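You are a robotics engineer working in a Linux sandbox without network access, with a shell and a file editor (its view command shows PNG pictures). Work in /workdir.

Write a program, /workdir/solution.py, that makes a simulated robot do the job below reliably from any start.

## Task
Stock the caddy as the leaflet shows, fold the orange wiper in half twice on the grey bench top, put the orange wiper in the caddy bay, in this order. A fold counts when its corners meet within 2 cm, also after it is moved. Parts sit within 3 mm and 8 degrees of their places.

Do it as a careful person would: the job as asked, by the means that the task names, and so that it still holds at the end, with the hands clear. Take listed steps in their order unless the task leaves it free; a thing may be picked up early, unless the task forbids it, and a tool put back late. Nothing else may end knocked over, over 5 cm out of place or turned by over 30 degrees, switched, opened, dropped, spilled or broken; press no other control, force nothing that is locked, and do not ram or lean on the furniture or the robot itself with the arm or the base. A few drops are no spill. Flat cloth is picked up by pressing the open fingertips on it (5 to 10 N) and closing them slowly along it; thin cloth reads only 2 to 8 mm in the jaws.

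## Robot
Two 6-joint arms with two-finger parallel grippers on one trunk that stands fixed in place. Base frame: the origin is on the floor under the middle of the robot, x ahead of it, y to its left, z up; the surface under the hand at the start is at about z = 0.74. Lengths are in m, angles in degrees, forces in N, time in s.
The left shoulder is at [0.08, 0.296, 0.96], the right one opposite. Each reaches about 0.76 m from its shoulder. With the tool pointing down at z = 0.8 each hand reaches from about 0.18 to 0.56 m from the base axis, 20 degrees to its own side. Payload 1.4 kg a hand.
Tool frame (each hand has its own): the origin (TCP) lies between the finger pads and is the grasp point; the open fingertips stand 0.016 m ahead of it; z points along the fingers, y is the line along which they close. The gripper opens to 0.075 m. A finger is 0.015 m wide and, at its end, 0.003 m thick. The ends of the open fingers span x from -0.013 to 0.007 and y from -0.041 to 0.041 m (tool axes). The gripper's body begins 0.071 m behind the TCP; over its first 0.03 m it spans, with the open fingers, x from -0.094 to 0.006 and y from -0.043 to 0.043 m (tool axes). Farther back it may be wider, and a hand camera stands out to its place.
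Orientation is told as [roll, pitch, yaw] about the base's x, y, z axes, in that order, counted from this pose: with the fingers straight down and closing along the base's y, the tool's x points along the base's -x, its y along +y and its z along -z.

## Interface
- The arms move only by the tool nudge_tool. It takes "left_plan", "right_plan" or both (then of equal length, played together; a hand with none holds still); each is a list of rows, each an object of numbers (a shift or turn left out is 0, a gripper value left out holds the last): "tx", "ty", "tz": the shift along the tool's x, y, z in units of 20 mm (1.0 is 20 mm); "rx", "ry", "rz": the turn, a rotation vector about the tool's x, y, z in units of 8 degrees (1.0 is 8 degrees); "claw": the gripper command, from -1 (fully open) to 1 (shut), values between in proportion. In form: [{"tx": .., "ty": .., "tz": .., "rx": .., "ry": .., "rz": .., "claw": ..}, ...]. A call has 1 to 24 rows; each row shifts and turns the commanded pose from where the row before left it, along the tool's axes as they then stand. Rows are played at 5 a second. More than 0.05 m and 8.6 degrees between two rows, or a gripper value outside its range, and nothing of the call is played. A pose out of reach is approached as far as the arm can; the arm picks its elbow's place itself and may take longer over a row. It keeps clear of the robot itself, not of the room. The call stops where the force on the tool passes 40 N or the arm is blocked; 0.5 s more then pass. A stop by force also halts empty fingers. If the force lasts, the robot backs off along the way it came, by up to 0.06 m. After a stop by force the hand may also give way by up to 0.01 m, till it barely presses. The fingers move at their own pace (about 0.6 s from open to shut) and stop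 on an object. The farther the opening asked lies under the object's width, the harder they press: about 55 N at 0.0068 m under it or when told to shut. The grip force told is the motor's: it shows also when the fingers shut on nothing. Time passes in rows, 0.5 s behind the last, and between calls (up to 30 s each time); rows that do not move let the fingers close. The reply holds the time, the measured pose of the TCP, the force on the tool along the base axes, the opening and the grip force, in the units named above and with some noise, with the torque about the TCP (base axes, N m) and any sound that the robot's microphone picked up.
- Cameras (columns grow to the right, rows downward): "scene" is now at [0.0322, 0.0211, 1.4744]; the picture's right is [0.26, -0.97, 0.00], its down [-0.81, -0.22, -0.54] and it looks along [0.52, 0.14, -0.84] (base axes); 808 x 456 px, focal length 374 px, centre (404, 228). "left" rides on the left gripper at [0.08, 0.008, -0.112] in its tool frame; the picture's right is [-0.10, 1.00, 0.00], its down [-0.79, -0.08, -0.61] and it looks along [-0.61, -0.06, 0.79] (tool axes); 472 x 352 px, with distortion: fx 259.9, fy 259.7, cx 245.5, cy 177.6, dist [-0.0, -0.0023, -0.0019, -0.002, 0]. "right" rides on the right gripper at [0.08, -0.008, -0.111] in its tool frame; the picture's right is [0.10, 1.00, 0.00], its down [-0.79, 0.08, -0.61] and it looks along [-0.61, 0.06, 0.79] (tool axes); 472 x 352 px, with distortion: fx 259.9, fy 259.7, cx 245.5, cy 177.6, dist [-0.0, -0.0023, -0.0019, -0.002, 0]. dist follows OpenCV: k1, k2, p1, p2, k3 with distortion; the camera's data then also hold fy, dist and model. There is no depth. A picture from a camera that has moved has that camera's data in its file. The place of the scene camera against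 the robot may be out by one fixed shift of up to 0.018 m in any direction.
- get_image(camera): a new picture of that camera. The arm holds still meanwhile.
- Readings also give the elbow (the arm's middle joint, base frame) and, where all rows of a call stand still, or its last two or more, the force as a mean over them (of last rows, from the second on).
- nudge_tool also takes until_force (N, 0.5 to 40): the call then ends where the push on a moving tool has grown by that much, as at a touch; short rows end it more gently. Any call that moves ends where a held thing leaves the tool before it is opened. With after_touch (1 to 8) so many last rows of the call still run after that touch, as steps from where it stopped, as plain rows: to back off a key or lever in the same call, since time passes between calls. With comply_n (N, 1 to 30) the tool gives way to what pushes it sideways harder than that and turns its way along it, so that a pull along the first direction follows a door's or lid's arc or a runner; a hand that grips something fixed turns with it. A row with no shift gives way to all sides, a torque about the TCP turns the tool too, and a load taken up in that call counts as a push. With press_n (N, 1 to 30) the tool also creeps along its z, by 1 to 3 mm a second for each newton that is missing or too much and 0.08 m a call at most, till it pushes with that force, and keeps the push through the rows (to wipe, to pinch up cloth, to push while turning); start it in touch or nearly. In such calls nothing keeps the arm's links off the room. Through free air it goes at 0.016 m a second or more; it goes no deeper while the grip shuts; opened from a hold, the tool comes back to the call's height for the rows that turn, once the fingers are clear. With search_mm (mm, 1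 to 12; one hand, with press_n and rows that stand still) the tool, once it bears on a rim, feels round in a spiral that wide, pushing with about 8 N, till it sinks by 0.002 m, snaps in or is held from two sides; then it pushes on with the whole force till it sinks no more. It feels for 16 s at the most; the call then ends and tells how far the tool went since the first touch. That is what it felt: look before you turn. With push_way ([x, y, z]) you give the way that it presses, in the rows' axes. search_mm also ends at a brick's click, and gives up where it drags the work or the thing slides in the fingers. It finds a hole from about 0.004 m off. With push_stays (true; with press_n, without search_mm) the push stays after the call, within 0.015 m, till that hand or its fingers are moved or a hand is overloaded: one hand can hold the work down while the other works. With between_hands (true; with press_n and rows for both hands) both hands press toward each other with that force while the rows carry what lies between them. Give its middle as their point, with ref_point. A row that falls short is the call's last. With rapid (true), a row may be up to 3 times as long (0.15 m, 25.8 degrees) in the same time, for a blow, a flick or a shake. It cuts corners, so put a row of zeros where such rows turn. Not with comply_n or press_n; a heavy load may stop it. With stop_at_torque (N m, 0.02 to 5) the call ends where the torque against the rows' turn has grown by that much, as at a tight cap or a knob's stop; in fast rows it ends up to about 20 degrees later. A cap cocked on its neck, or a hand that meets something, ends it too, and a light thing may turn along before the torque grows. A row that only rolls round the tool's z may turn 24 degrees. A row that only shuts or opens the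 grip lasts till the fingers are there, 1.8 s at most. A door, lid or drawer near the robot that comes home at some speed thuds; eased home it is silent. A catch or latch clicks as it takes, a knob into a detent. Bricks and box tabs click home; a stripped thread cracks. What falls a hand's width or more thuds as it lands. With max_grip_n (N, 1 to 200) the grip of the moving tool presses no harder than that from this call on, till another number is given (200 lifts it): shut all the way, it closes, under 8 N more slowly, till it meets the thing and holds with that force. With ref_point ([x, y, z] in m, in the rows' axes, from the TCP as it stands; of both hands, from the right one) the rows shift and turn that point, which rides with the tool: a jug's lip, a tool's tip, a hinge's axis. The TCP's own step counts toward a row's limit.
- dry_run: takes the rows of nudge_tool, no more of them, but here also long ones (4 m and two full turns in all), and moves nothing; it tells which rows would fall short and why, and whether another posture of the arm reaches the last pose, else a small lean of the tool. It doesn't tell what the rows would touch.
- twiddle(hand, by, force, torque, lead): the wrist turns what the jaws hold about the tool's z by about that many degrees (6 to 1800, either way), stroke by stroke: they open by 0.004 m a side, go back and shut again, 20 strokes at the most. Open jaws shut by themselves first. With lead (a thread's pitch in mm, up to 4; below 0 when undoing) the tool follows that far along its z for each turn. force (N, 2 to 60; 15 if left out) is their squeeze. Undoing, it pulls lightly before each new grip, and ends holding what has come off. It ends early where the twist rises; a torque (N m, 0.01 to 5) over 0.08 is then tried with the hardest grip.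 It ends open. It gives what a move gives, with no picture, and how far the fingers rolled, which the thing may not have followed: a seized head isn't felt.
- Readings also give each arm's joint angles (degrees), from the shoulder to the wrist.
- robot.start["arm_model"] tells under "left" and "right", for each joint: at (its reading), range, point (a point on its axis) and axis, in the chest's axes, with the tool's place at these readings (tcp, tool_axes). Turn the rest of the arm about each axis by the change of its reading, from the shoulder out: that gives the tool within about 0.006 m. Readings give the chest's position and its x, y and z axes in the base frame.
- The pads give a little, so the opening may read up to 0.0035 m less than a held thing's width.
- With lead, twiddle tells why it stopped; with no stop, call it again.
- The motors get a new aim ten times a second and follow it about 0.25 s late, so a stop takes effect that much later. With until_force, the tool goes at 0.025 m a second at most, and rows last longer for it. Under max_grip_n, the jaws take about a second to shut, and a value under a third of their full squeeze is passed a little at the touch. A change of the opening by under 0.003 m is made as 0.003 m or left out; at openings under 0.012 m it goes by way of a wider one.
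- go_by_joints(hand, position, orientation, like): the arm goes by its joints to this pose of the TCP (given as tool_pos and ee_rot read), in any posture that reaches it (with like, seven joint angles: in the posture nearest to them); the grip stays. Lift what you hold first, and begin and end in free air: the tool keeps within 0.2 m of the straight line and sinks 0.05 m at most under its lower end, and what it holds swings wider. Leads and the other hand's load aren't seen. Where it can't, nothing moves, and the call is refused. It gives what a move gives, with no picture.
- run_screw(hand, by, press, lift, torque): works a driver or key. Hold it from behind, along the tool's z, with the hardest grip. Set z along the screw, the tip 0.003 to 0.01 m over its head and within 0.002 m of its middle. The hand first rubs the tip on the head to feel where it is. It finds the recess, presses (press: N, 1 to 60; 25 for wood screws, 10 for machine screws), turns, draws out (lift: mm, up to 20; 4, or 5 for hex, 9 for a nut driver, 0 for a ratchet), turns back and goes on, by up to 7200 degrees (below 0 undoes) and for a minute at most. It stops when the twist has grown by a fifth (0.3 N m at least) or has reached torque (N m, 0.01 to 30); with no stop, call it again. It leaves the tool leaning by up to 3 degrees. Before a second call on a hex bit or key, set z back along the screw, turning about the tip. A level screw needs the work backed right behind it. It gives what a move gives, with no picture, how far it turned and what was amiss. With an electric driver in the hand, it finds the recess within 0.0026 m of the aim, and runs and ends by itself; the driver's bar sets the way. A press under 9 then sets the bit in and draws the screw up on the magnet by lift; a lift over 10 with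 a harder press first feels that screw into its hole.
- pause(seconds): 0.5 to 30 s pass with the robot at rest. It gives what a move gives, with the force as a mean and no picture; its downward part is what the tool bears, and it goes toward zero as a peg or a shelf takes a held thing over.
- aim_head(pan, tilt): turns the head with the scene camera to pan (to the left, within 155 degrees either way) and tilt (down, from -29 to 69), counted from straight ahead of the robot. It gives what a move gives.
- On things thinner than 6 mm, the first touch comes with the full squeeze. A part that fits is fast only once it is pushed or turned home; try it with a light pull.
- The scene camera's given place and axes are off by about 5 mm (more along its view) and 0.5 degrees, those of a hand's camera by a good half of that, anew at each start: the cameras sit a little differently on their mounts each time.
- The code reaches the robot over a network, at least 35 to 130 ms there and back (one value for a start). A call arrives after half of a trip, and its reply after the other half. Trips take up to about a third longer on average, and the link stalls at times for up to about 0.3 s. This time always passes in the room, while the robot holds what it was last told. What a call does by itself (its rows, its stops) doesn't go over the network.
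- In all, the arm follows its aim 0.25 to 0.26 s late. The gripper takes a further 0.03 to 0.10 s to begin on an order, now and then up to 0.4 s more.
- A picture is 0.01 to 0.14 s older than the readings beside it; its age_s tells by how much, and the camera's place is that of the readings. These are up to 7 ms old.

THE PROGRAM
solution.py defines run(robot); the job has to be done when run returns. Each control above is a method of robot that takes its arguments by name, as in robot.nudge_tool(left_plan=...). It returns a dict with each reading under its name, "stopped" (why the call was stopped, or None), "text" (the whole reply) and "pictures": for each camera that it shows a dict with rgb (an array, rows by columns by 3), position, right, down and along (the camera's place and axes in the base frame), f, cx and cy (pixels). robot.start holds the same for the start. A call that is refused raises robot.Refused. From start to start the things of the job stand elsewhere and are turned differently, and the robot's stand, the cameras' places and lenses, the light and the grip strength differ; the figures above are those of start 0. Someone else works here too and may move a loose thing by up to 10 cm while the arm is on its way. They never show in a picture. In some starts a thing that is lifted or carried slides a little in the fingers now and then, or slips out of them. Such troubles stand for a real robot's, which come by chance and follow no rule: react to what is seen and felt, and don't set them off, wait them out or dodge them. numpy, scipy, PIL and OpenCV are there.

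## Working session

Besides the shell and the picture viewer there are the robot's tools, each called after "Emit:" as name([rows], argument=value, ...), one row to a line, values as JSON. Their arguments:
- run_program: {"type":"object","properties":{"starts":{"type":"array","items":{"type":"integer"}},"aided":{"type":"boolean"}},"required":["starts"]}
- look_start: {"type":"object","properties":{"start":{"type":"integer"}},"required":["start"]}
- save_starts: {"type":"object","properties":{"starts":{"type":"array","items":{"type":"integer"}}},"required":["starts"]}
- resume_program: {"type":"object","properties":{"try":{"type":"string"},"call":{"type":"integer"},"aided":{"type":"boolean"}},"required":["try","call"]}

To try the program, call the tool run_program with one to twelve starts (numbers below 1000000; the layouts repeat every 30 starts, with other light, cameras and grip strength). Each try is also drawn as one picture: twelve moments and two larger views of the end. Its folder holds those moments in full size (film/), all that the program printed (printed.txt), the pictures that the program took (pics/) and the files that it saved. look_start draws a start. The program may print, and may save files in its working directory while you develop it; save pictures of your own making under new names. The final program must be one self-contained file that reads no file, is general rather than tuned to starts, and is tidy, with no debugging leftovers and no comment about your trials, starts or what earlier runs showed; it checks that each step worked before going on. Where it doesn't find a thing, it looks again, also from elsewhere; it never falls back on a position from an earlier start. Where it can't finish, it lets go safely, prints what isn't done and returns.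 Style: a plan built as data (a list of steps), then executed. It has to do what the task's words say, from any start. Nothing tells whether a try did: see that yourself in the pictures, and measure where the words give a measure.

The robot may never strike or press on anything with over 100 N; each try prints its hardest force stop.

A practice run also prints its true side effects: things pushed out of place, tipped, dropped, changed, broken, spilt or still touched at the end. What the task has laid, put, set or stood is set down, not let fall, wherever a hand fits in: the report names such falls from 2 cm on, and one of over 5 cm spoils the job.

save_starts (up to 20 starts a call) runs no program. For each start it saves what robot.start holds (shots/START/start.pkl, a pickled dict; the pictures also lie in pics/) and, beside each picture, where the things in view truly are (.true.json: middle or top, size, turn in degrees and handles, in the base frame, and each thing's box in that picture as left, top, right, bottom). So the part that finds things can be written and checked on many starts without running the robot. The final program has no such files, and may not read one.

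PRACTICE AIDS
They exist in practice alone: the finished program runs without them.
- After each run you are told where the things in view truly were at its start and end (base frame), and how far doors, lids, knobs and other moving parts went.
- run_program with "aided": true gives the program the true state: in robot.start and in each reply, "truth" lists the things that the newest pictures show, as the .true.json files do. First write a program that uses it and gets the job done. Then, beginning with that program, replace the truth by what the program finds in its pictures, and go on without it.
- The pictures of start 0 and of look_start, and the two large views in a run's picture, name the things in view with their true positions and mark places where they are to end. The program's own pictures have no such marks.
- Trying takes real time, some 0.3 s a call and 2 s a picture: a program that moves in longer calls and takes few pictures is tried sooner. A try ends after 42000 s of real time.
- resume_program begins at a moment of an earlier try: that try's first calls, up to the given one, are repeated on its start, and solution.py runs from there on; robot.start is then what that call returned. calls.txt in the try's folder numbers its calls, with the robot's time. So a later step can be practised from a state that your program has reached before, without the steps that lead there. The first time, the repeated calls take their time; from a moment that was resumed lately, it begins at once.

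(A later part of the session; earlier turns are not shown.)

View /workdir/view/v.png

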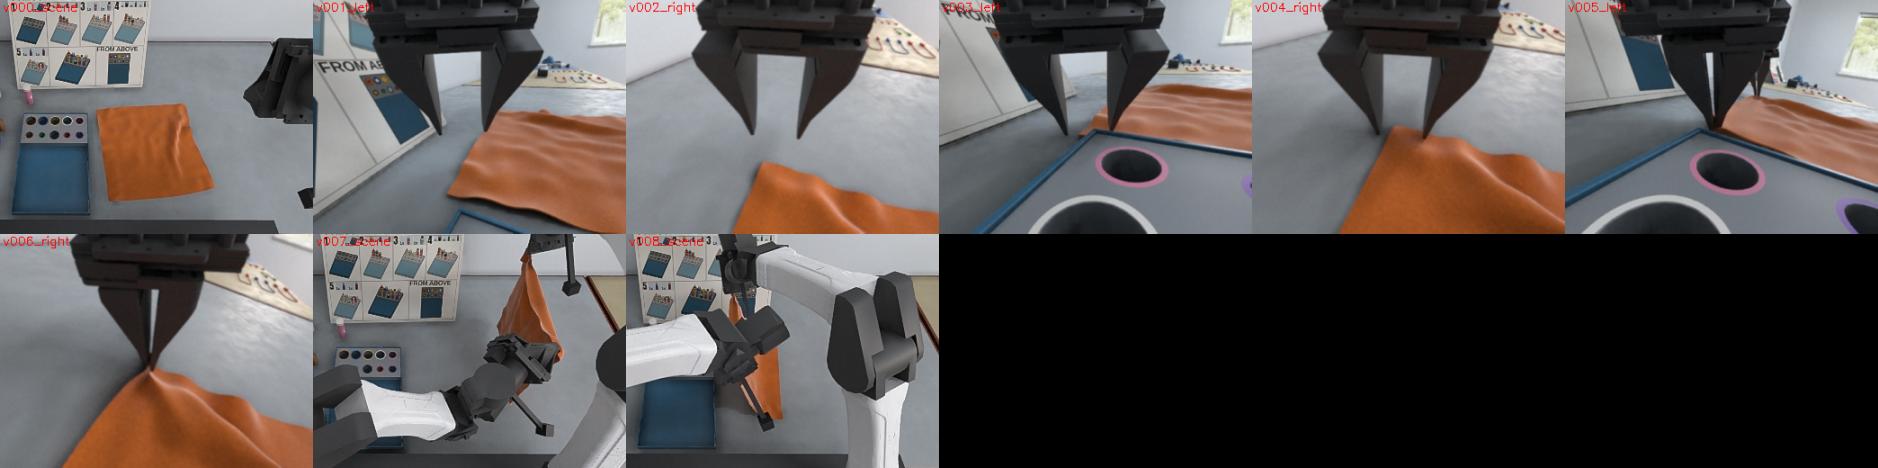

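```bash
cd /workdir/dev; tail -6 ../runs/042_start25/moves.txt | cut -c1-700; grep track ../runs/042_start25/log.txt | tail -6; grep -h "out of reach" ../runs/0[3-4]*/moves.txt | cut -c1-520 | sed 's/off \[.*{}//' | tail -12
```

```text
c15 t206.9 left at [ 0.3112 -0.3179  1.0402] off [-0.8  1.6 -6.8] [ 0.   -0.29  0.86  0.7  -0.12 -0.57] F [-0.18  1.4   0.14] open 0.0016 {} None []
c15 t206.9 right at [ 0.5672 -0.3351  1.0656] off [-3.7  0.3  2.4] [-0.02 -0.8   0.55  0.23  0.08  0.59] F [ 1.38 -0.14  0.97] open 0.0019 {} None []
c17 t210.8 left at [ 0.3166 -0.0912  0.939 ] off [ 3.7 -4.  -0.1] [-0.14 -0.77  1.79 -3.27 -0.04 -0.11] F [-0.5 -0.1 -0.3] open 0.0016 {} None []
c17 t210.8 right at [ 0.5689 -0.0917  0.9371] off [-2.1 -1.7 -1.1] [-0.01 -0.71  1.51 -1.03  0.04 -0.53] F [-0.7 -0.8 -0.8] open 0.0019 {} None []
c19 t212.2 left at [ 0.3166 -0.0955  0.8957] off [-1.9 73.  92.8] [ -3.99 -18.19   7.59  13.37   1.48  -3.54] F [ 1.2 -2.2 -0.4] open 0.0016 {} None ['right hand out of reach, approached as far as the arm can: row 2 (row 2: the arm would meet the other arm; short by 0.007 m and 0.0 degrees)']
c19 t212.2 right at [ 0.57   -0.0993  0.903 ] off [ -0.8  78.1 101.1] [ 13.22  -5.11 -17.97  24.68  18.48   3.92] F [ 1.3  0.6 -0.8] open 0.0019 {} None ['right hand out of reach, approached as far as the arm can: row 2 (row 2: the arm would meet the other arm; short by 0.007 m and 0.0 degrees)']
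[33s c13 t199.8] track right 9 3.6
[63s c16 t206.9] track left 6 2.6
[64s c16 t206.9] track right 6 2.7
[81s c18 t210.8] track left 5 2.6
[81s c18 t210.8] track right 5 3.3
    lead_wiper(rig, room, fold.track((-0.012, 0.14), (0.003, 0.105), (0.03, 0.07), (0.06, 0.045)), fold.axes)
c25 t257.6 right at [ 0.256  -0.0901  0.8178] lag [ -4.6   0.2 -48.2] 3.7 F [ 0.5 -0.1  0.9] open 0.0483 {} None ["right hand out of reach, approached as far as the arm can: row 1 (row 1: the arm would meet the robot's body; short by 0.025 m and 2.0 degrees)"]
c26 t258.4 right at [ 0.2559 -0.0901  0.8177] lag [  0.1   0.  -29.9] 0.1 F [-0.5  0.   0.5] open 0.0483 {'until_force': 3} None ["right hand out of reach, approached as far as the arm can: row 1 (row 1: the arm would meet the robot's body; short by 0.006 m and 0.0 degrees)"]
c28 t259.2 right at [ 0.2559 -0.0901  0.8177] lag [0. 0. 0.] 0.0 F [ 0.2 -0.7  1.3] open 0.0483 {} None ["right hand out of reach, approached as far as the arm can: row 1 (row 1: the arm would meet the robot's body; short by 0.0 m and 0.0 degrees)"]
c36 t265.8 right at [ 0.2549 -0.0905  0.8259] lag [ -4.1  -3.4 -35.1] 1.1 F [0.4 0.2 0.5] open 0.0483 {'until_force': 3} None ["right hand out of reach, approached as far as the arm can: row 1 (row 1: the arm would meet the robot's body; short by 0.003 m and 0.0 degrees)"]
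c7 t195.4 left at [ 0.2354 -0.097   0.7853]  None ["left hand out of reach, approached as far as the arm can: row 3 (row 3: the arm would meet the robot's body; short by 0.018 m and 0.0 degrees)"]
c7 t195.4 right at [ 0.5051 -0.08    0.7698]  None ["left hand out of reach, approached as far as the arm can: row 3 (row 3: the arm would meet the robot's body; short by 0.018 m and 0.0 degrees)"]
c8 t196.2 left at [ 0.2353 -0.097   0.7853]  None ["left hand out of reach, approached as far as the arm can: row 1 (row 1: the arm would meet the robot's body; short by 0.012 m and 1.0 degrees)"]
c9 t197.0 left at [ 0.2353 -0.097   0.7852]  None ["left hand out of reach, approached as far as the arm can: row 1 (row 1: the arm would meet the robot's body; short by 0.011 m and 1.0 degrees)"]
c10 t197.8 left at [ 0.2331 -0.098   0.7851]  None ["left hand out of reach, approached as far as the arm can: row 1 (row 1: the arm would meet the robot's body; short by 0.021 m and 1.0 degrees)"]
c10 t197.8 right at [ 0.5066 -0.0788  0.765 ]  None ["left hand out of reach, approached as far as the arm can: row 1 (row 1: the arm would meet the robot's body; short by 0.021 m and 1.0 degrees)"]
c19 t212.2 left at [ 0.3166 -0.0955  0.8957]  None ['right hand out of reach, approached as far as the arm can: row 2 (row 2: the arm would meet the other arm; short by 0.007 m and 0.0 degrees)']
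c19 t212.2 right at [ 0.57   -0.0993  0.903 ]  None ['right hand out of reach, approached as far as the arm can: row 2 (row 2: the arm would meet the other arm; short by 0.007 m and 0.0 degrees)']
```

```bash
cd /workdir/dev; cat > k1.py <<'E'
def run(robot):
    rig=Rig(robot); rig.swing({h:park_pose(h) for h in SIDE},opening=0.003,rest=3)
    rng=np.random.default_rng(1); out=[]; room=dev_room(pose_of([2,2,0])); room.parts={}
    def rnd(h,p):
        rad=heading_of(p-arm_root(h))
        return pose_of(p,Rotation.from_rotvec(level(rad+90+rng.normal()*40)*np.radians(rng.uniform(-65,10))).as_matrix()@tool_axes(rad+rng.uniform(-100,100),0))
    def ok(h,P): return all(in_reach(h,p[:3,3],p[:3,:3],0.015,6) for p in P)
    t0=_time.time()
    while len(out)<700 and _time.time()-t0<900:
        body=len(out)%4==3
        if body:
            p=np.array([rng.uniform(.16,.33),rng.uniform(-.35,.4),rng.uniform(.76,1.0)]); L=rnd('left',p); d=unit(level(rng.normal()*30)+UP*rng.normal()*.4)
            P={'left':[shifted(L,d*s) for s in np.linspace(.16,0,17)],'right':[tool_pose([.2,-.6,1.1],-50,40)]*17}
            g=[room.clearance(balls_at('left',q,0.003)) for q in P['left'][::16]]
            if not(g[0]>0.05 and g[1]<-0.01): continue
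        else:
            p=np.array([rng.uniform(.3,.55),rng.uniform(-.3,.1),rng.uniform(.76,1.0)]); u=level(rng.uniform(-110,20))
            L=rnd('left',p); R=rnd('right',p+u*rng.uniform(.02,.3)+UP*rng.normal()*.02); d=unit(u+rng.normal(size=3)*.3)
            P={'left':[L]*17,'right':[shifted(R,d*s) for s in np.linspace(.16,0,17)]}
            g=[balls_apart(balls_at('left',L,0.003),balls_at('right',q,0.003)) for q in P['right'][::16]]
            if not(g[0]>0.08 and g[1]<0.02) or min(box_distance(balls_at(h,q[0])[0],*TRUNK).min() for h,q in P.items())<0.06: continue
        if not all(ok(h,q) for h,q in P.items()): continue
        plans={}
        for h,q in P.items():
            q=[rig.arms[h].command,at_tip(tip_of(q[0])*[1,0,0]+[0,.35*SIDE[h],1.0],turning(h,rig.arms[h].command,q[0],.5))]+q
            plans[h+'_plan']=[row_between(a,b) for a,b in zip(q,q[1:])]
        try: t=robot.dry_run(**plans)['text']
        except robot.Refused as e: t='REF '+str(e)
        out.append((body,P,t))
    _pk.dump(out,open('keep.pkl','wb')); dbg(len(out))
    for o in out[:6]: dbg(o[0],o[2][:700])
E
python3 build.py k1.py
```

```text
(no output)
```

Emit:
run_program(starts=[25], aided=true)

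```text
start 25: the program ran to its end; ended at 78 s after 701 calls; force stops 0; side effects: none; picture: runs/043_start25/film.png
truly, at the start (base frame, m): oil bottle middle [0.507, 0.265, 0.784], turned -85.0 degrees; spirit bottle middle [0.41, 0.229, 0.778], turned -69.0 degrees; grease pot middle [0.462, 0.385, 0.764], turned 4.0 degrees; polish bottle middle [0.58, 0.252, 0.774], turned -128.0 degrees; swab tube middle [0.555, 0.142, 0.78], turned 46.0 degrees; brass brush middle [0.453, 0.217, 0.781], turned -90.0 degrees; go gauge middle [0.301, 0.254, 0.773], turned -85.0 degrees; loupe middle [0.197, 0.29, 0.761], turned 62.0 degrees; no-go gauge middle [0.254, 0.328, 0.773], turned -67.0 degrees; bristle brush middle [0.225, 0.215, 0.781], turned -93.0 degrees; orange wiper middle [0.373, -0.197, 0.763], its own corners [[0.375, -0.222, 0.741], [0.304, -0.263, 0.741], [0.411, -0.177, 0.748], [0.425, -0.092, 0.741]], 23% lying open; grey bench top top [0.498, -0.16, 0.74], turned -90.0 degrees; caddy bay top [0.298, 0.055, 0.744], turned -90.0 degrees; care caddy middle [0.348, 0.055, 0.752], turned -90.0 degrees; leaflet middle [0.707, -0.02, 0.873], turned -88.0 degrees
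truly, at the end (base frame, m): oil bottle middle [0.507, 0.265, 0.784], turned -85.0 degrees; spirit bottle middle [0.41, 0.229, 0.778], turned -69.0 degrees; grease pot middle [0.462, 0.385, 0.764], turned 4.0 degrees; polish bottle middle [0.58, 0.252, 0.774], turned -128.0 degrees; swab tube middle [0.555, 0.142, 0.78], turned 46.0 degrees; brass brush middle [0.453, 0.217, 0.781], turned -90.0 degrees; go gauge middle [0.301, 0.254, 0.773], turned -85.0 degrees; loupe middle [0.197, 0.29, 0.761], turned 62.0 degrees; no-go gauge middle [0.254, 0.328, 0.773], turned -67.0 degrees; bristle brush middle [0.225, 0.215, 0.781], turned -93.0 degrees; orange wiper middle [0.373, -0.197, 0.763], its own corners [[0.375, -0.222, 0.741], [0.304, -0.263, 0.741], [0.411, -0.177, 0.748], [0.425, -0.092, 0.741]], 23% lying open; grey bench top top [0.498, -0.16, 0.74], turned -90.0 degrees; caddy bay top [0.298, 0.055, 0.744], turned -90.0 degrees
```

```bash
cd /workdir/dev; R=$(ls ../runs | tail -1); cut -c1-600 ../runs/$R/log.txt | head -30
```

```text
[179s c701 t3.6] 700
[179s c701 t3.6] False every row is in reach
[179s c701 t3.6] False every row is in reach
[179s c701 t3.6] False every row is in reach
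[179s c701 t3.6] True every row is in reach
[179s c701 t3.6] False every row is in reach
[179s c701 t3.6] False every row is in reach
```

```bash
cd /workdir/dev; python3 - <<'E'
import pickle,re,collections
o=pickle.load(open('../runs/043_start25/keep.pkl','rb'))
print(collections.Counter((b,re.sub(r'[\d.]+','#',t)[:150]) for b,P,t in o).most_common(8))
for b,P,t in [x for x in o if 'every' not in x[2]][:3]: print(b,t[:900])
E
```

```text
[((False, 'every row is in reach'), 318), ((True, 'every row is in reach'), 108), ((False, 'right hand would fall short: row # (row #: the arm would meet the other arm; short by # m and # degrees; another posture of the arm reaches the last p'), 31), ((False, 'right hand would fall short: row #, # (row #: the arm would meet the other arm; short by # m and # degrees; another posture of the arm reaches the las'), 29), ((False, 'right hand would fall short: row #, #, #, # (row #: the arm would meet the other arm; short by # m and # degrees; another posture of the arm reaches t'), 28), ((False, 'right hand would fall short: row #, #, #, #, # (row #: the arm would meet the other arm; short by # m and # degrees; another posture of the arm reache'), 27), ((False, 'right hand would fall short: row #, #, # (row #: the arm would meet the other arm; short by # m and # degrees; another posture of the arm reaches the '), 18), ((False, 'right hand would fall short: row #, #, #, #, #, #, # (row #: the arm would meet the other arm; short by # m and # degrees; another posture of the arm '), 18)]
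False right hand would fall short: row 15, 16, 17, 18 (row 15: the arm would meet the other arm; short by 0.006 m and 0.0 degrees; another posture of the arm reaches the last pose)
False right hand would fall short: row 5, 6, 7, 8, 9, 10, 11, 12, 13, 14, 15, 16, 17, 18 (row 5: the arm would meet the other arm; short by 0.004 m and 0.0 degrees; another posture of the arm reaches the last pose)
True left hand would fall short: row 13, 14, 15, 16, 17, 18 (row 13: the arm would meet the robot's body; short by 0.005 m and 0.0 degrees; no clear posture reaches the last pose from here; it does with the tool turned by [-16.0, 17.0, -19.0] degrees about the base axes)
```

```bash
cd /workdir/dev; cat > k2.py <<'E'
from lib import *
import pickle,re,collections
o=pickle.load(open('../runs/043_start25/keep.pkl','rb'))
D=[]  # body, L, R, boundary?(True) or free at end
for b,P,t in o:
    h='left' if b else 'right'
    m=re.search(h+r' hand would fall short: row ([\d, ]+) \(row (\d+): the arm would meet the ([a-z\' ]+); short by ([\d.]+)',t)
    if 'every' in t: D.append((b,P['left'][-1],P['right'][-1],False)); continue
    if not m or t.count('would fall')>1 or (('body' in m[3])!=b): continue
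    r=int(m[2])
    if r<3: continue
    q=P[h][r-2]; d=unit(P[h][0][:3,3]-P[h][-1][:3,3]); q=shifted(q,d*float(m[4]))
    D.append((b,q,None,True) if b else (b,P['left'][0],q,True))
pickle.dump(D,open('keepD.pkl','wb'))
if __name__=='__main__':
    nb=len(hand_balls('left',0.003)); HB=hand_balls('left',0.003)
    def nm(i): return f'arm{i-nb}' if i>=nb else ('cam' if i==nb-1 else 'stalk' if i>=nb-5 else 'neck' if i>=nb-8 else 'body' if i>=nb-20 else 'fing')
    S=collections.defaultdict(list); F=collections.defaultdict(list)
    for b,L,R,hit in D:
        a,ra=balls_at('left',L,0.003)
        if b: g=box_distance(a,*TRUNK)-ra; k=('trunk',nm(g.argmin()))
        else:
            c,rc=balls_at('right',R,0.003); g=cdist(a,c)-ra[:,None]-rc; i,j=np.unravel_index(g.argmin(),g.shape); k=tuple(sorted((nm(i),nm(j))))
        (S if hit else F)[k].append(g.min())
    for k in sorted(set(S)|set(F)):
        if len(S[k])+len(F[k])>4 or max(S[k]+[0])>0.04: print(k,len(S[k]),np.round(np.percentile(S[k],[0,50,100])*1e3) if S[k] else '','free',len(F[k]),np.round(np.percentile(F[k],[0,50])*1e3) if F[k] else '')
E
python3 k2.py
```

```text
('arm4', 'arm5') 4 [36. 44. 56.] free 0 
('arm5', 'arm5') 4 [37. 45. 48.] free 0 
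('arm5', 'arm6') 1 [65. 65. 65.] free 0 
('arm6', 'arm6') 3 [48. 51. 53.] free 0 
('arm6', 'body') 15 [-0. 15. 55.] free 2 [ 9. 12.]
('arm6', 'cam') 4 [-4. 39. 62.] free 0 
('arm6', 'neck') 1 [54. 54. 54.] free 0 
('body', 'body') 75 [-23.   7.  62.] free 88 [-23.  -3.]
('body', 'cam') 5 [-13.  25.  47.] free 50 [-25.  -2.]
('body', 'fing') 43 [-22.  -4.  46.] free 87 [-20.  -1.]
('body', 'neck') 26 [-26.   9.  53.] free 5 [-24. -10.]
('body', 'stalk') 2 [-2. 12. 25.] free 7 [-12.  -5.]
('cam', 'cam') 1 [7. 7. 7.] free 9 [-19.  -5.]
('cam', 'fing') 7 [-25.   5.  39.] free 28 [-27.   3.]
('cam', 'neck') 5 [-6.  1. 29.] free 9 [-24. -15.]
('cam', 'stalk') 2 [ 7. 13. 18.] free 5 [-9.  5.]
('fing', 'fing') 0  free 28 [-19.   2.]
('trunk', 'arm6') 6 [-32. -13.  -1.] free 1 [-43. -43.]
('trunk', 'body') 25 [-51. -14.   2.] free 26 [-51. -24.]
('trunk', 'cam') 31 [-54.  -9.   2.] free 69 [-68. -30.]
('trunk', 'fing') 0  free 9 [-43. -19.]
```

```bash
cd /workdir/dev; cat > k3.py <<'E'
from lib import *
import pickle
D=[d for d in pickle.load(open('keepD.pkl','rb')) if not d[0]]
hit=np.array([d[3] for d in D]); P={h:np.array([d[i] for d in D]) for h,i in (('left',1),('right',2))}
J={h:arm_points(h,solve_arm(h,P[h][:,:3,3],P[h][:,:3,:3])[0]) for h in P}
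def balls(h,p):
    s=np.linspace(0,1,7)[:,None]; j=J[h]
    arm=[j[:,1,None]*(1-s)+j[:,2,None]*s, j[:,2,None]*(1-s[::3])+j[:,3,None]*s[::3]]; r=[np.full(7,p[0]),np.full(3,p[1])]
    for c in p[2:].reshape(-1,5):
        loc=np.array([c[0],0,c[1]])*(1-s)+np.array([c[2],0,c[3]])*s
        arm.append(P[h][:,None,:3,3]+loc@np.swapaxes(P[h][:,:3,:3],1,2)); r.append(np.full(7,c[4]))
    return np.concatenate(arm,1),np.concatenate(r)
def gaps(p):
    (a,r),(b,_)=balls('left',p),balls('right',p)
    return (np.linalg.norm(a[:,:,None]-b[:,None],axis=-1)-r[:,None]-r).min((1,2))
def res(p): g=gaps(p); return np.where(hit,g,np.minimum(g,0))
for p0 in ([.06,.06,-.044,-.167,-.044,-.09,.05],[.06,.06,-.044,-.167,0,0,.04],[.06,.06,-.044,-.167,-.044,-.09,.05,-.03,-.07,0,0,.02]):
    f=least_squares(res,p0,loss='soft_l1',f_scale=.003); r=res(f.x); print(np.round(f.x,3),'hit',np.round(np.percentile(r[hit],[0,5,50,95,100])*1e3,1),'free',np.round(np.percentile(r[~hit],[0,2,10])*1e3,1))
E
python3 k3.py
```

```text
[ 0.069  0.067 -0.044 -0.167 -0.035 -0.103  0.045] hit [-22.6 -15.7   1.3  37.7 113. ] free [-18.2  -9.3   0. ]
[ 0.042  0.067 -0.088 -0.163 -0.032 -0.061  0.027] hit [-24.  -17.5   1.3  34.9 112. ] free [-19.6  -9.5   0. ]
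[ 0.068  0.067 -0.044 -0.167 -0.042 -0.102  0.041 -0.031 -0.069  0.003 -0.019  0.014] hit [-22.5 -15.6   1.1  31.5 113.1] free [-18.1  -8.7   0. ]
```

```bash
cd /workdir/dev; cat > k4.py <<'E'
from lib import *
import pickle
D=[d for d in pickle.load(open('keepD.pkl','rb')) if not d[0]]
hit=np.array([d[3] for d in D]); P={h:np.array([d[i] for d in D]) for h,i in (('left',1),('right',2))}
A={h:solve_arm(h,P[h][:,:3,3],P[h][:,:3,:3])[0] for h in P}; J={h:arm_points(h,A[h]) for h in P}
def frames(h):
    j=J[h]; ac=level(90-SIDE[h]*A[h][:,0]); F=[]
    for k in (2,3):
        z=unit(j[:,k]-j[:,k-1]); F.append((j[:,k],np.stack([np.cross(ac,z),ac*SIDE[h],z],-1)))
    z=P[h][:,:3,2]; x=F[1][1][:,:,0]; F.append((j[:,3],np.stack([x,np.cross(z,x)*SIDE[h],z],-1)))
    F.append((j[:,3],P[h][:,:3,:3]*[1,SIDE[h],1])); return F
FR={h:frames(h) for h in P}
def gaps(p,fr,arg=False):
    p=p.reshape(-1,4); a,b=(np.stack([FR[h][f][0]+FR[h][f][1]@q[:3] for f,q in zip(fr,p)],1) for h in P)
    g=np.linalg.norm(a[:,:,None]-b[:,None],axis=-1)-p[:,3,None]-p[:,3]
    return g.reshape(len(g),-1).argmin(1) if arg else g.min((1,2))
if __name__=='__main__':
    rng=np.random.default_rng(0); best=None
    for t in range(12):
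        fr=[0,0,0,1,3,3,3,3]; p0=np.array([[0,0,-.12,.05],[0,0,-.06,.06],[0,0,0,.065],[0,0,0,.06],[0,0,.04,.04],[0,.02,.08,.03],[0,-.02,.08,.03],[.02,0,.13,.02]])+rng.normal(size=(8,4))*[.015,.015,.015,.003]*(t>0)
        res=lambda p:np.r_[np.where(hit,gaps(p,fr),np.minimum(gaps(p,fr),0)),.03*(p-p0.ravel())]
        f=least_squares(res,p0.ravel(),loss='soft_l1',f_scale=.003,max_nfev=60)
        if best is None or f.cost<best[0]: best=(f.cost,f.x,res(f.x)[:len(hit)])
    c,x,r=best; print(np.c_[fr,np.round(x.reshape(-1,4),3)],'\nhit',np.round(np.percentile(r[hit],[0,5,25,50,75,95,100])*1e3,1),'free',np.round(np.percentile(r[~hit],[0,2,10])*1e3,1))
    for i in np.argsort(-r)[:8]: print(round(r[i],3),np.round(A['left'][i]),np.round(A['right'][i]),np.round(J['left'][i,3]-J['right'][i,3],2),np.round(P['left'][i,:3,3]-P['right'][i,:3,3],2))
E
python3 k4.py
```

```text
[[ 0.    -0.014 -0.018 -0.138  0.049]
 [ 0.    -0.004  0.011 -0.008  0.065]
 [ 0.     0.019  0.013  0.023  0.063]
 [ 1.    -0.058 -0.001 -0.     0.039]
 [ 3.     0.143  0.     0.039  0.007]
 [ 3.    -0.003  0.079  0.112  0.   ]
 [ 3.    -0.046 -0.027  0.084  0.011]
 [ 3.     0.027 -0.025  0.117  0.014]] 
hit [-17.8  -6.8  -2.1   0.5   3.   12.8  18.5] free [-9.2 -3.5  0. ]
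0.019 [ 53.  21.  99.  24. 101.  -4.] [ 49.  11. 147. -13. 145. -82.] [0.07 0.08 0.12] [-0.01  0.14  0.01]
0.017 [ 46.  27.  92.  59.  90. -82.] [28. 32. 70. 60. 73.  4.] [-0.12  0.12 -0.07] [-0.07  0.1  -0.07]
0.017 [ 58.  44. 116.   2. 134. -60.] [ 31.  39. 104.  34.  90.  28.] [-0.13  0.09 -0.06] [0.03 0.16 0.01]
0.017 [39. 43. 67. 71. 85. 90.] [23. 26. 89. 35. 77.  3.] [-0.04  0.15 -0.03] [-0.1   0.05 -0.03]
0.016 [39. 50. 72. 54. 89. 82.] [ 33.  22. 138. -29. 103. -46.] [0.1  0.14 0.03] [-0.04  0.1  -0.01]
0.015 [ 57.  41. 123. -39.  95. -44.] [ 26.  34. 128.   1. 137. -11.] [-0.08  0.14  0.  ] [-0.03  0.18  0.  ]
0.015 [ 63.  48. 105. -28.  95. -35.] [ 19.  18. 145. -20. 107.  -3.] [-0.05  0.12 -0.03] [-0.04  0.06 -0.  ]
0.014 [51. 57. 68.  2. 92. -8.] [ 12.  46.  75.  56.  94. -14.] [-0.1   0.09 -0.03] [0.   0.04 0.01]
```

```bash
cd /workdir/dev; cat > k5.py <<'E'
from k4 import *
s=pickle.load(open('../shots/25/start.pkl','rb')); m=s['arm_model']['left']
js=m['joints'] if 'joints' in m else m
ang=np.array([j['at'] for j in js]); pts=np.array([j['point'] for j in js])+[0,0,.96]
Jp=arm_points('left',ang); ac=level(90-ang[0]); T=pose_at('left',ang)
for k in (2,3):
    z=unit(Jp[k]-Jp[k-1]); R=np.stack([np.cross(ac,z),ac,z],-1); print(k,np.round((pts[2:]-Jp[k])@R,3).tolist())
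print(np.round((pts[2:]-Jp[3])@T[:3,:3],3).tolist())
def chain(h,p):
    f=FR[h]; P=[J[h][:,1],f[0][0]+f[0][1]@p[0:3],f[1][0]+f[1][1]@p[3:6],f[3][0]+f[3][1]@p[6:9],f[3][0]+f[3][1]@p[9:12]]
    s=np.linspace(0,1,9)[:,None]
    return np.concatenate([a[:,None]*(1-s)+b[:,None]*s for a,b in zip(P,P[1:])],1),np.repeat(p[12:16],9)
def G(p):
    (a,r),(b,_)=chain('left',p),chain('right',p); return (np.linalg.norm(a[:,:,None]-b[:,None],axis=-1)-r[:,None]-r).min((1,2))
rng=np.random.default_rng(0); R=[]
for t in range(8):
    p0=np.r_[0,0,0,-.04,0,0,0,0,.04,0,0,.1,.06,.05,.03,.02]+np.r_[rng.normal(size=12)*.015,np.zeros(4)]*(t>0)
    res=lambda p:np.r_[np.where(hit,G(p),np.minimum(G(p),0)),.01*(p-p0)]
    f=least_squares(res,p0,loss='soft_l1',f_scale=.002,max_nfev=40); r=res(f.x)[:len(hit)]; R.append((f.cost,f.x,r))
for c,x,r in sorted(R,key=lambda a:a[0])[:2]: print(np.round(x,3),'\nhit',np.round(np.percentile(r[hit],[0,5,25,50,75,95,100])*1e3,1),'free',np.round(np.percentile(r[~hit],[0,2,10])*1e3,1))
E
python3 k5.py
```

```text
Traceback (most recent call last):
  File "/workdir/dev/k5.py", line 4, in <module>
    ang=np.array([j['at'] for j in js]); pts=np.array([j['point'] for j in js])+[0,0,.96]
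                  ~^^^^^^
TypeError: string indices must be integers, not 'str'
```

```bash
cd /workdir/dev; python3 - <<'E'
import pickle
s=pickle.load(open('../shots/25/start.pkl','rb')); m=s['arm_model']['left']; print({k:(type(v).__name__) for k,v in m.items()})
E
sed -i "s/^js=m.*/js=None/; s/^ang=np.array.*/ang=np.array(m['at']); pts=np.array(m['point'])+[0,0,.96]/" k5.py; python3 k5.py
```

```text
{'at': 'list', 'range': 'list', 'point': 'list', 'axis': 'list', 'slides': 'list', 'tcp': 'list', 'tool_axes': 'list'}Traceback (most recent call last):
  File "/workdir/dev/k5.py", line 5, in <module>
    Jp=arm_points('left',ang); ac=level(90-ang[0]); T=pose_at('left',ang)
                                                      ~~~~~~~^^^^^^^^^^^^
  File "/workdir/dev/lib.py", line 171, in pose_at
    sideways, twist = np.radians(angles[4:])
    ^^^^^^^^^^^^^^^
ValueError: too many values to unpack (expected 2)
```

```bash
cd /workdir/dev; sed -i "s/^ang=np.array.*/ang=np.delete(np.array(m['at']),2); pts=np.delete(np.array(m['point']),2,0)+[0,0,.96]/" k5.py; python3 k5.py
```

```text
2 [[-0.0, -0.0, -0.252], [0.0, -0.0, 0.0], [0.072, 0.0, 0.043], [0.109, 0.0, 0.005]]
3 [[0.252, -0.0, -0.085], [-0.0, -0.0, -0.074], [-0.04, 0.0, 0.0], [-0.0, 0.0, 0.035]]
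[[0.241, 0.073, -0.085], [-0.0, -0.0, -0.074], [-0.038, -0.012, 0.0], [-0.0, 0.0, 0.035]]
[ 0.014 -0.014  0.005 -0.053  0.001 -0.001  0.149 -0.001  0.047 -0.041 -0.037  0.081  0.032  0.042 -0.013  0.005] 
hit [-15.2  -7.   -2.5   0.5   4.3  14.7  53.3] free [-9.3 -4.6  0. ]
[ 0.009  0.     0.024 -0.056 -0.006  0.002  0.15   0.003  0.04  -0.05  -0.034  0.079  0.056  0.036 -0.014  0.005] 
hit [-14.   -9.1  -2.5   0.4   4.6  14.8  57.5] free [-18.7  -4.5   0. ]
```

```bash
cd /workdir/dev; python3 - <<'E'
f='src/40_room.py'; s=open(f).read()
s=s.replace("""ARM_BALLS = np.array([(0, 1 - s, s, 0, 0.045) for s in np.linspace(0, 1, 6)] + [(0, 0, 0.3, 0.7, 0.042)])
""","""ARM_BALLS = np.array([(0, 1 - s, s, 0, 0.045) for s in np.linspace(0, 1.06, 6)] + [(0, 0, 0.3, 0.7, 0.042)])
WRIST_MOTOR = 0.055, 0.03
""")
s=s.replace("""    middles = [points[..., None, :] + balls[:, :3] @ np.swapaxes(axes, -1, -2), ARM_BALLS[:, :4] @ joints]
    return np.concatenate(middles, -2), np.r_[balls[:, 3], ARM_BALLS[:, 4]]
""","""    root, _, first, second = np.moveaxis(joints, -2, 0)
    motor = second + WRIST_MOTOR[0] * unit(np.cross(second - first, np.cross(UP, root - arm_root(hand))))
    middles = [points[..., None, :] + balls[:, :3] @ np.swapaxes(axes, -1, -2), ARM_BALLS[:, :4] @ joints, motor[..., None, :]]
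    return np.concatenate(middles, -2), np.r_[balls[:, 3], ARM_BALLS[:, 4], WRIST_MOTOR[1]]
""")
s=s.replace('''    """The least gap between each of many sets of balls and one other set."""
    (middles, radii), (other_middles, other_radii) = balls, others
    gaps = (cdist(middles.reshape(-1, 3), other_middles) - other_radii).min(1)
    return (gaps.reshape(middles.shape[:-1]) - radii).min(-1)
''','''    """The least gap between an arm in many postures and the other one, with the berth that the robot keeps."""
    (middles, radii), (other_middles, other_radii) = balls, others
    berth = np.select([radii > 0.04, radii > 0.025], [0.02, 0.008])
    gaps = (cdist(middles.reshape(-1, 3), other_middles) - other_radii - berth).min(1)
    return (gaps.reshape(middles.shape[:-1]) - radii - berth).min(-1)
''')
open(f,'w').write(s)
E
python3 build.py; sed -i 's/g=cdist(a,c)-ra\[:,None\]-rc;/be=np.select([ra>.04,ra>.025],[.02,.008]); g=cdist(a,c)-(ra+be)[:,None]-rc-be;/; s/max(S\[k\]+\[0\])>0.04/max(S[k]+[0])>0.015/' k2.py; python3 k2.py
```

```text
('arm4', 'arm5') 4 [-18. -13.  -8.] free 2 [-10.  -2.]
('arm4', 'arm7') 9 [-16. -11.  -3.] free 2 [-14.  -8.]
('arm5', 'arm5') 7 [-17.  -8.  10.] free 1 [-15. -15.]
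('arm5', 'arm7') 26 [-21.  -7.   2.] free 1 [-6. -6.]
('arm6', 'arm7') 44 [-19. -12.   2.] free 13 [-22. -12.]
('arm6', 'body') 9 [-20. -12.  -7.] free 5 [-11.  -6.]
('arm6', 'cam') 3 [-24. -13. -10.] free 4 [-20.  -6.]
('arm7', 'arm7') 15 [-1.  4. 13.] free 1 [1. 1.]
('arm7', 'body') 11 [-10.  -1.   9.] free 4 [-5.  5.]
('arm7', 'cam') 7 [-13.   7.  11.] free 1 [-0. -0.]
('body', 'body') 18 [-23. -12.   6.] free 74 [-21.  -3.]
('body', 'cam') 1 [-13. -13. -13.] free 43 [-25.  -2.]
('body', 'fing') 12 [-22. -15.  -1.] free 63 [-17.  -1.]
('body', 'neck') 21 [-34. -18.   2.] free 14 [-32. -21.]
('cam', 'cam') 0  free 9 [-19.  -5.]
('cam', 'fing') 2 [-25. -21. -17.] free 24 [-27.   7.]
('cam', 'neck') 2 [-14. -13. -12.] free 16 [-32. -14.]
('cam', 'stalk') 0  free 5 [-9.  5.]
('fing', 'fing') 0  free 27 [-19.   3.]
('fing', 'neck') 5 [-30. -20. -11.] free 1 [-23. -23.]
('trunk', 'arm6') 6 [-32. -13.  -1.] free 1 [-43. -43.]
('trunk', 'body') 25 [-51. -14.   2.] free 26 [-51. -24.]
('trunk', 'cam') 31 [-54.  -9.   2.] free 69 [-68. -30.]
('trunk', 'fing') 0  free 9 [-43. -19.]
```

```bash
cd /workdir/dev; python3 - <<'E'
f='src/40_room.py'; s=open(f).read()
s=s.replace("def plan_track(room, hand, wishes, others, opening, free_end=True):","def plan_track(room, hand, wishes, others, opening, free_end, berth):")
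s=s.replace("""            costs[fits] = (sizes[fits] + crowding(room.clearance(balls), 0.02)
                           + crowding(balls_apart(balls, beside), 0.05))""","""            costs[fits] = (sizes[fits] + crowding(room.clearance(balls), 0.02 + berth)
                           + crowding(balls_apart(balls, beside) - 0.01, 0.025 + 2 * berth))""")
s=s.replace("def plan_tracks(rig, room, wishes, free_end=True, opening=0.0):","def plan_tracks(rig, room, wishes, free_end=True, opening=0.0, berth=0.0):")
s=s.replace("""        tracks[hand][1:] = plan_track(room, hand, tracks[hand], beside, max(rig.arms[hand].opening, opening), free_end)
""","""        widest = max(rig.arms[hand].opening, opening)
        tracks[hand][1:] = plan_track(room, hand, tracks[hand], beside, widest, free_end, berth)
""")
s=s.replace('''    tracks = plan_tracks(rig, room, wishes, free_end, options.get("opening") or 0.0)
    stopped = rig.move(tracks, **options)
''','''    """Take hands through wished poses; where the robot refuses a posture, go on with a wider berth."""
    for berth in (0.0, 0.015, 0.03):
        tracks = plan_tracks(rig, room, wishes, free_end, options.get("opening") or 0.0, berth)
        stopped = rig.move(tracks, **options)
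        if stopped != "out of reach":
            break
        done = np.argmin(sum(cdist([tip_of(pose) for pose in way], [tip_of(rig.arms[hand].pose)])
                             for hand, way in wishes.items()))
        wishes = {hand: way[done:] for hand, way in wishes.items()}
''')
open(f,'w').write(s)
f='src/62_handling.py'; s=open(f).read()
s=s.replace("for hand, hold in zip(options, holds))) > 0.045:","for hand, hold in zip(options, holds))) > 0.025:")
open(f,'w').write(s)
E
python3 build.py c17.py 25; python3 f4.py | grep -v "^[0-9]* tip"
```

```text
---- 0.348 0.055
TROUBLE the hands cannot take the wiper where it lies
rows 0 worst spare,clear,gap [9, 9, 9]
chosen [(np.float64(2.6), -90, 40, array([ 0.309, -0.129])), (np.float64(2.3), 90, 20, array([ 0.309, -0.251]))]
rows 93 worst spare,clear,gap [0.0303 0.018  0.0247]
---- 0.498 0.055
chosen [(np.float64(4.0), -80, 45, array([ 0.4987, -0.1259])), (np.float64(1.5), -90, 0, array([ 0.499, -0.396]))]
track left 9 455.1
rows 123 worst spare,clear,gap [0.0111 0.0182 0.0423]
chosen [(np.float64(0.7), -90, 20, array([ 0.347, -0.129])), (np.float64(4.3), 90, 40, array([ 0.347, -0.251]))]
rows 90 worst spare,clear,gap [0.0092 0.0361 0.0247]
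---- 0.448 0.205
chosen [(np.float64(0.7), -90, 15, array([0.461, 0.021])), (np.float64(3.2), -80, 0, array([ 0.4607, -0.2429]))]
rows 118 worst spare,clear,gap [0.0155 0.0233 0.0393]
chosen [(np.float64(0.8), -90, 20, array([0.309, 0.021])), (np.float64(2.8), 90, 40, array([ 0.309, -0.101]))]
rows 88 worst spare,clear,gap [0.0634 0.0294 0.0252]
```

Emit:
resume_program(try="025_start25", call=95, aided=true)

```text
start 25: the program ran to its end; ended at 214 s after 21 calls; force stops 0; side effects: press wiper is still touched; picture: runs/044_start25/film.png
truly, at the start (base frame, m): oil bottle middle [0.507, 0.265, 0.784], turned -85.0 degrees; spirit bottle middle [0.41, 0.229, 0.778], turned -69.0 degrees; grease pot middle [0.462, 0.385, 0.764], turned 4.0 degrees; polish bottle middle [0.58, 0.252, 0.774], turned -128.0 degrees; swab tube middle [0.555, 0.142, 0.78], turned 46.0 degrees; brass brush middle [0.453, 0.217, 0.781], turned -90.0 degrees; go gauge middle [0.301, 0.254, 0.773], turned -85.0 degrees; loupe middle [0.197, 0.29, 0.761], turned 62.0 degrees; no-go gauge middle [0.254, 0.328, 0.773], turned -67.0 degrees; bristle brush middle [0.225, 0.215, 0.781], turned -93.0 degrees; orange wiper middle [0.373, -0.197, 0.763], its own corners [[0.375, -0.222, 0.741], [0.304, -0.263, 0.741], [0.411, -0.177, 0.748], [0.425, -0.092, 0.741]], 23% lying open; grey bench top top [0.498, -0.16, 0.74], turned -90.0 degrees; caddy bay top [0.298, 0.055, 0.744], turned -90.0 degrees; care caddy middle [0.348, 0.055, 0.752], turned -90.0 degrees; leaflet middle [0.707, -0.02, 0.873], turned -88.0 degrees
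truly, at the end (base frame, m): grease pot middle [0.462, 0.385, 0.764], turned 4.0 degrees; polish bottle middle [0.58, 0.252, 0.774], turned -128.0 degrees; swab tube middle [0.555, 0.142, 0.78], turned 46.0 degrees; loupe middle [0.197, 0.29, 0.761], turned 62.0 degrees; bristle brush middle [0.225, 0.215, 0.781], turned -93.0 degrees; orange wiper middle [0.437, -0.164, 0.753], its own corners [[0.277, -0.226, 0.746], [0.321, -0.172, 0.784], [0.598, -0.171, 0.795], [0.565, -0.252, 0.742]], 49% lying open; caddy bay top [0.298, 0.055, 0.744], turned -90.0 degrees; leaflet middle [0.707, -0.02, 0.873], turned -88.0 degrees; care caddy middle [0.348, 0.055, 0.752], turned -90.0 degrees
```

```bash
cd /workdir/dev; R=$(ls ../runs | tail -1); X='flat\|corners' ./L.sh $R 6 0.9 7; grep -c "out of reach" ../runs/$R/moves.txt
```

```text
[c2 t185.3] chosen [((4.7), -60, 35, ([ 0.5134, -0.0835])), ((6.6), -66, 45, ([ 0.5352, -0.3454]))]
[c9 t197.0] touch {'left': (([-0.3,  1.2, -0.1]), ([1. , 1.2, 6.8])), 'right': (([-1.6, -0. , -3.1]), ([-0.2, -0.9,  4.2]))}
[c12 t200.3] closed {'left': (([ 2.3, -0.8,  0.6]), 0.0019), 'right': (([ 2.7,  1.1, -2. ]), 0.0022)}
[c14 t200.3] wiper closed [[0.233, -0.096, 0.744], [0.504, -0.092, 0.741], [0.541, -0.362, 0.744], [0.271, -0.386, 0.741]] 0.92 0.757 sides [0.292 0.271 0.273 0.271]
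[c17 t207.8] wiper hanging [[0.28, -0.33, 0.801], [0.322, -0.332, 1.037], [0.594, -0.328, 1.052], [0.565, -0.345, 0.774]] 0.12 1.054 sides [0.287 0.24  0.272 0.28 ]
[c19 t211.5] wiper top [[0.277, -0.227, 0.745], [0.322, -0.094, 0.921], [0.598, -0.085, 0.929], [0.564, -0.255, 0.741]] 0.55 0.934 sides [0.288 0.225 0.276 0.256]
[c20 t214.2] wiper hover [[0.277, -0.226, 0.746], [0.321, -0.171, 0.784], [0.598, -0.171, 0.795], [0.565, -0.252, 0.742]] 0.49 0.803 sides [0.289 0.08  0.277 0.102]
[c21 t214.2] Traceback (most recent call last):
  File "solution.py", line 1747, in run
    try: _run(Rec(robot))
         ~~~~^^^^^^^^^^^^
  File "solution.py", line 1741, in run
                          ~~~~~~~~~~^^^^^^^^^^^^^^^^^^^^^^^^^^^^^^^^^^^^^^^^^^^^^^^^^^^^^^^^^^^^^^^^^^^^^^
  File "solution.py", line 1661, in fold_first
    turn_over(rig, room, fold)
  File "solution.py", line 1633, in turn_over
    target = Outline(rig.look(hand)).corner_near(end + HALF_SIDE * fold.way)
  File "solution.py", line 1371, in corner_near
    raise Trouble("a corner of the wiper is not where it was")
<run_path>.Trouble: a corner of the wiper is not where it was

0
```

View /workdir/view/v.png

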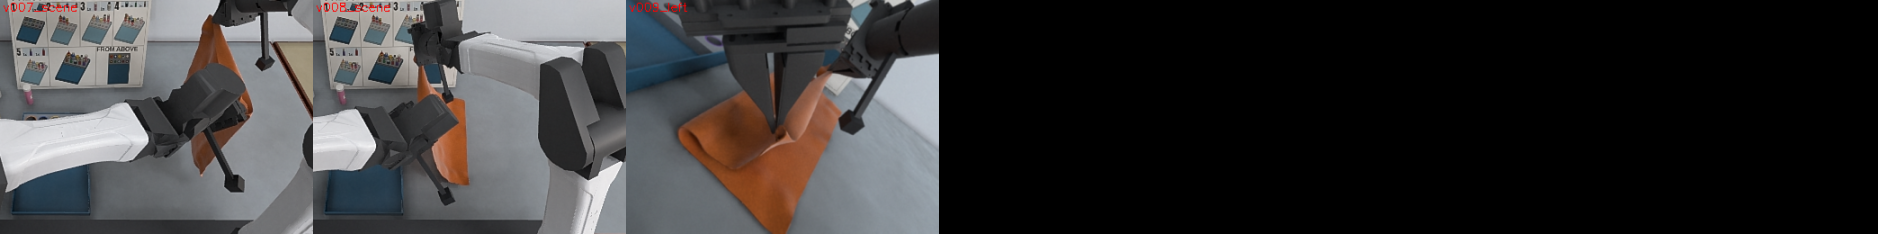

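```bash
cd /workdir/dev; python3 crop.py 044_start25 3,5,4,6,9 1.7 5; tail -12 ../runs/044_start25/moves.txt | cut -c1-150
```

```text
c9 t197.0 left at [ 0.5149 -0.0806  0.759 ] off [ 0.3  1.9 -0.2] [-0.12 -0.45  0.96 -0.55  0.12 -0.27] F [1.  1.2 6.8] open 0.0365 {} None []
c9 t197.0 right at [ 0.537  -0.3309  0.7552] off [-1.5  0.1 -3.2] [ 0.1   0.45 -0.01  0.11  0.26  0.5 ] F [-0.2 -0.9  4.2] open 0.0362 {} None []
c12 t200.3 left at [ 0.5047 -0.09    0.7593] off [2.8 0.  0.6] [ 0.11  0.15 -0.6   0.11  0.9  -0.44] F [ 0.89 -0.17  4.01] open 0.0019 {} None []
c12 t200.3 right at [ 0.5276 -0.3361  0.7559] off [2.5 0.9 1.3] [-0.06 -0.31  0.13 -0.56 -0.41  0.23] F [1.22 0.06 2.71] open 0.0022 {} None []
c15 t201.7 left at [ 0.507  -0.0917  0.7853] off [ 1.7 -2.6  0.9] [ 0.12  0.24 -0.53 -0.34 -0.03 -0.26] F [-1.5 -1.1 -0.3] open 0.0019 {} None []
c15 t201.7 right at [ 0.5298 -0.335   0.7808] off [2.2 0.3 0.1] [-0.09  0.06 -0.24 -0.18 -0.26  0.54] F [ 1.5  1.  -0.7] open 0.0022 {} None []
c16 t207.8 left at [ 0.3175 -0.3166  1.0495] off [ 1.6  2.6 -4.9] [-0.06  0.06  0.04  1.02  0.62  0.21] F [ 0.46 -0.04  0.53] open 0.0016 {} None []
c16 t207.8 right at [ 0.565  -0.3341  1.0588] off [-2.9  1.6 -3.3] [ 0.37 -0.04  0.05  1.    0.77  0.11] F [ 1.18 -0.54  0.61] open 0.0019 {} None []
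c18 t211.5 left at [ 0.3144 -0.0874  0.9388] off [ 5.3 -2.9  1.7] [-0.25  0.08  0.33 -2.03  0.39 -0.41] F [ 1.5 -1.7 -0.5] open 0.0016 {} None []
c18 t211.5 right at [ 0.5681 -0.0933  0.9354] off [-1.   2.1 -1.6] [ 0.23  0.21 -0.16  0.28 -0.06 -0.04] F [0.9 0.3 0. ] open 0.0019 {} None []
c20 t214.2 left at [ 0.32   -0.1619  0.8005] off [ 0.3  2.  -0.8] [-0.   -0.12  0.27  0.12  0.47  0.18] F [-0.9  2.4  1.8] open 0.0016 {} None []
c20 t214.2 right at [ 0.5683 -0.1789  0.7992] off [ 1.  -1.5 -2.3] [-0.28  0.43 -0.55  0.57 -0.41 -0.39] F [-1.   0.   0.7] open 0.0019 {} None []
```

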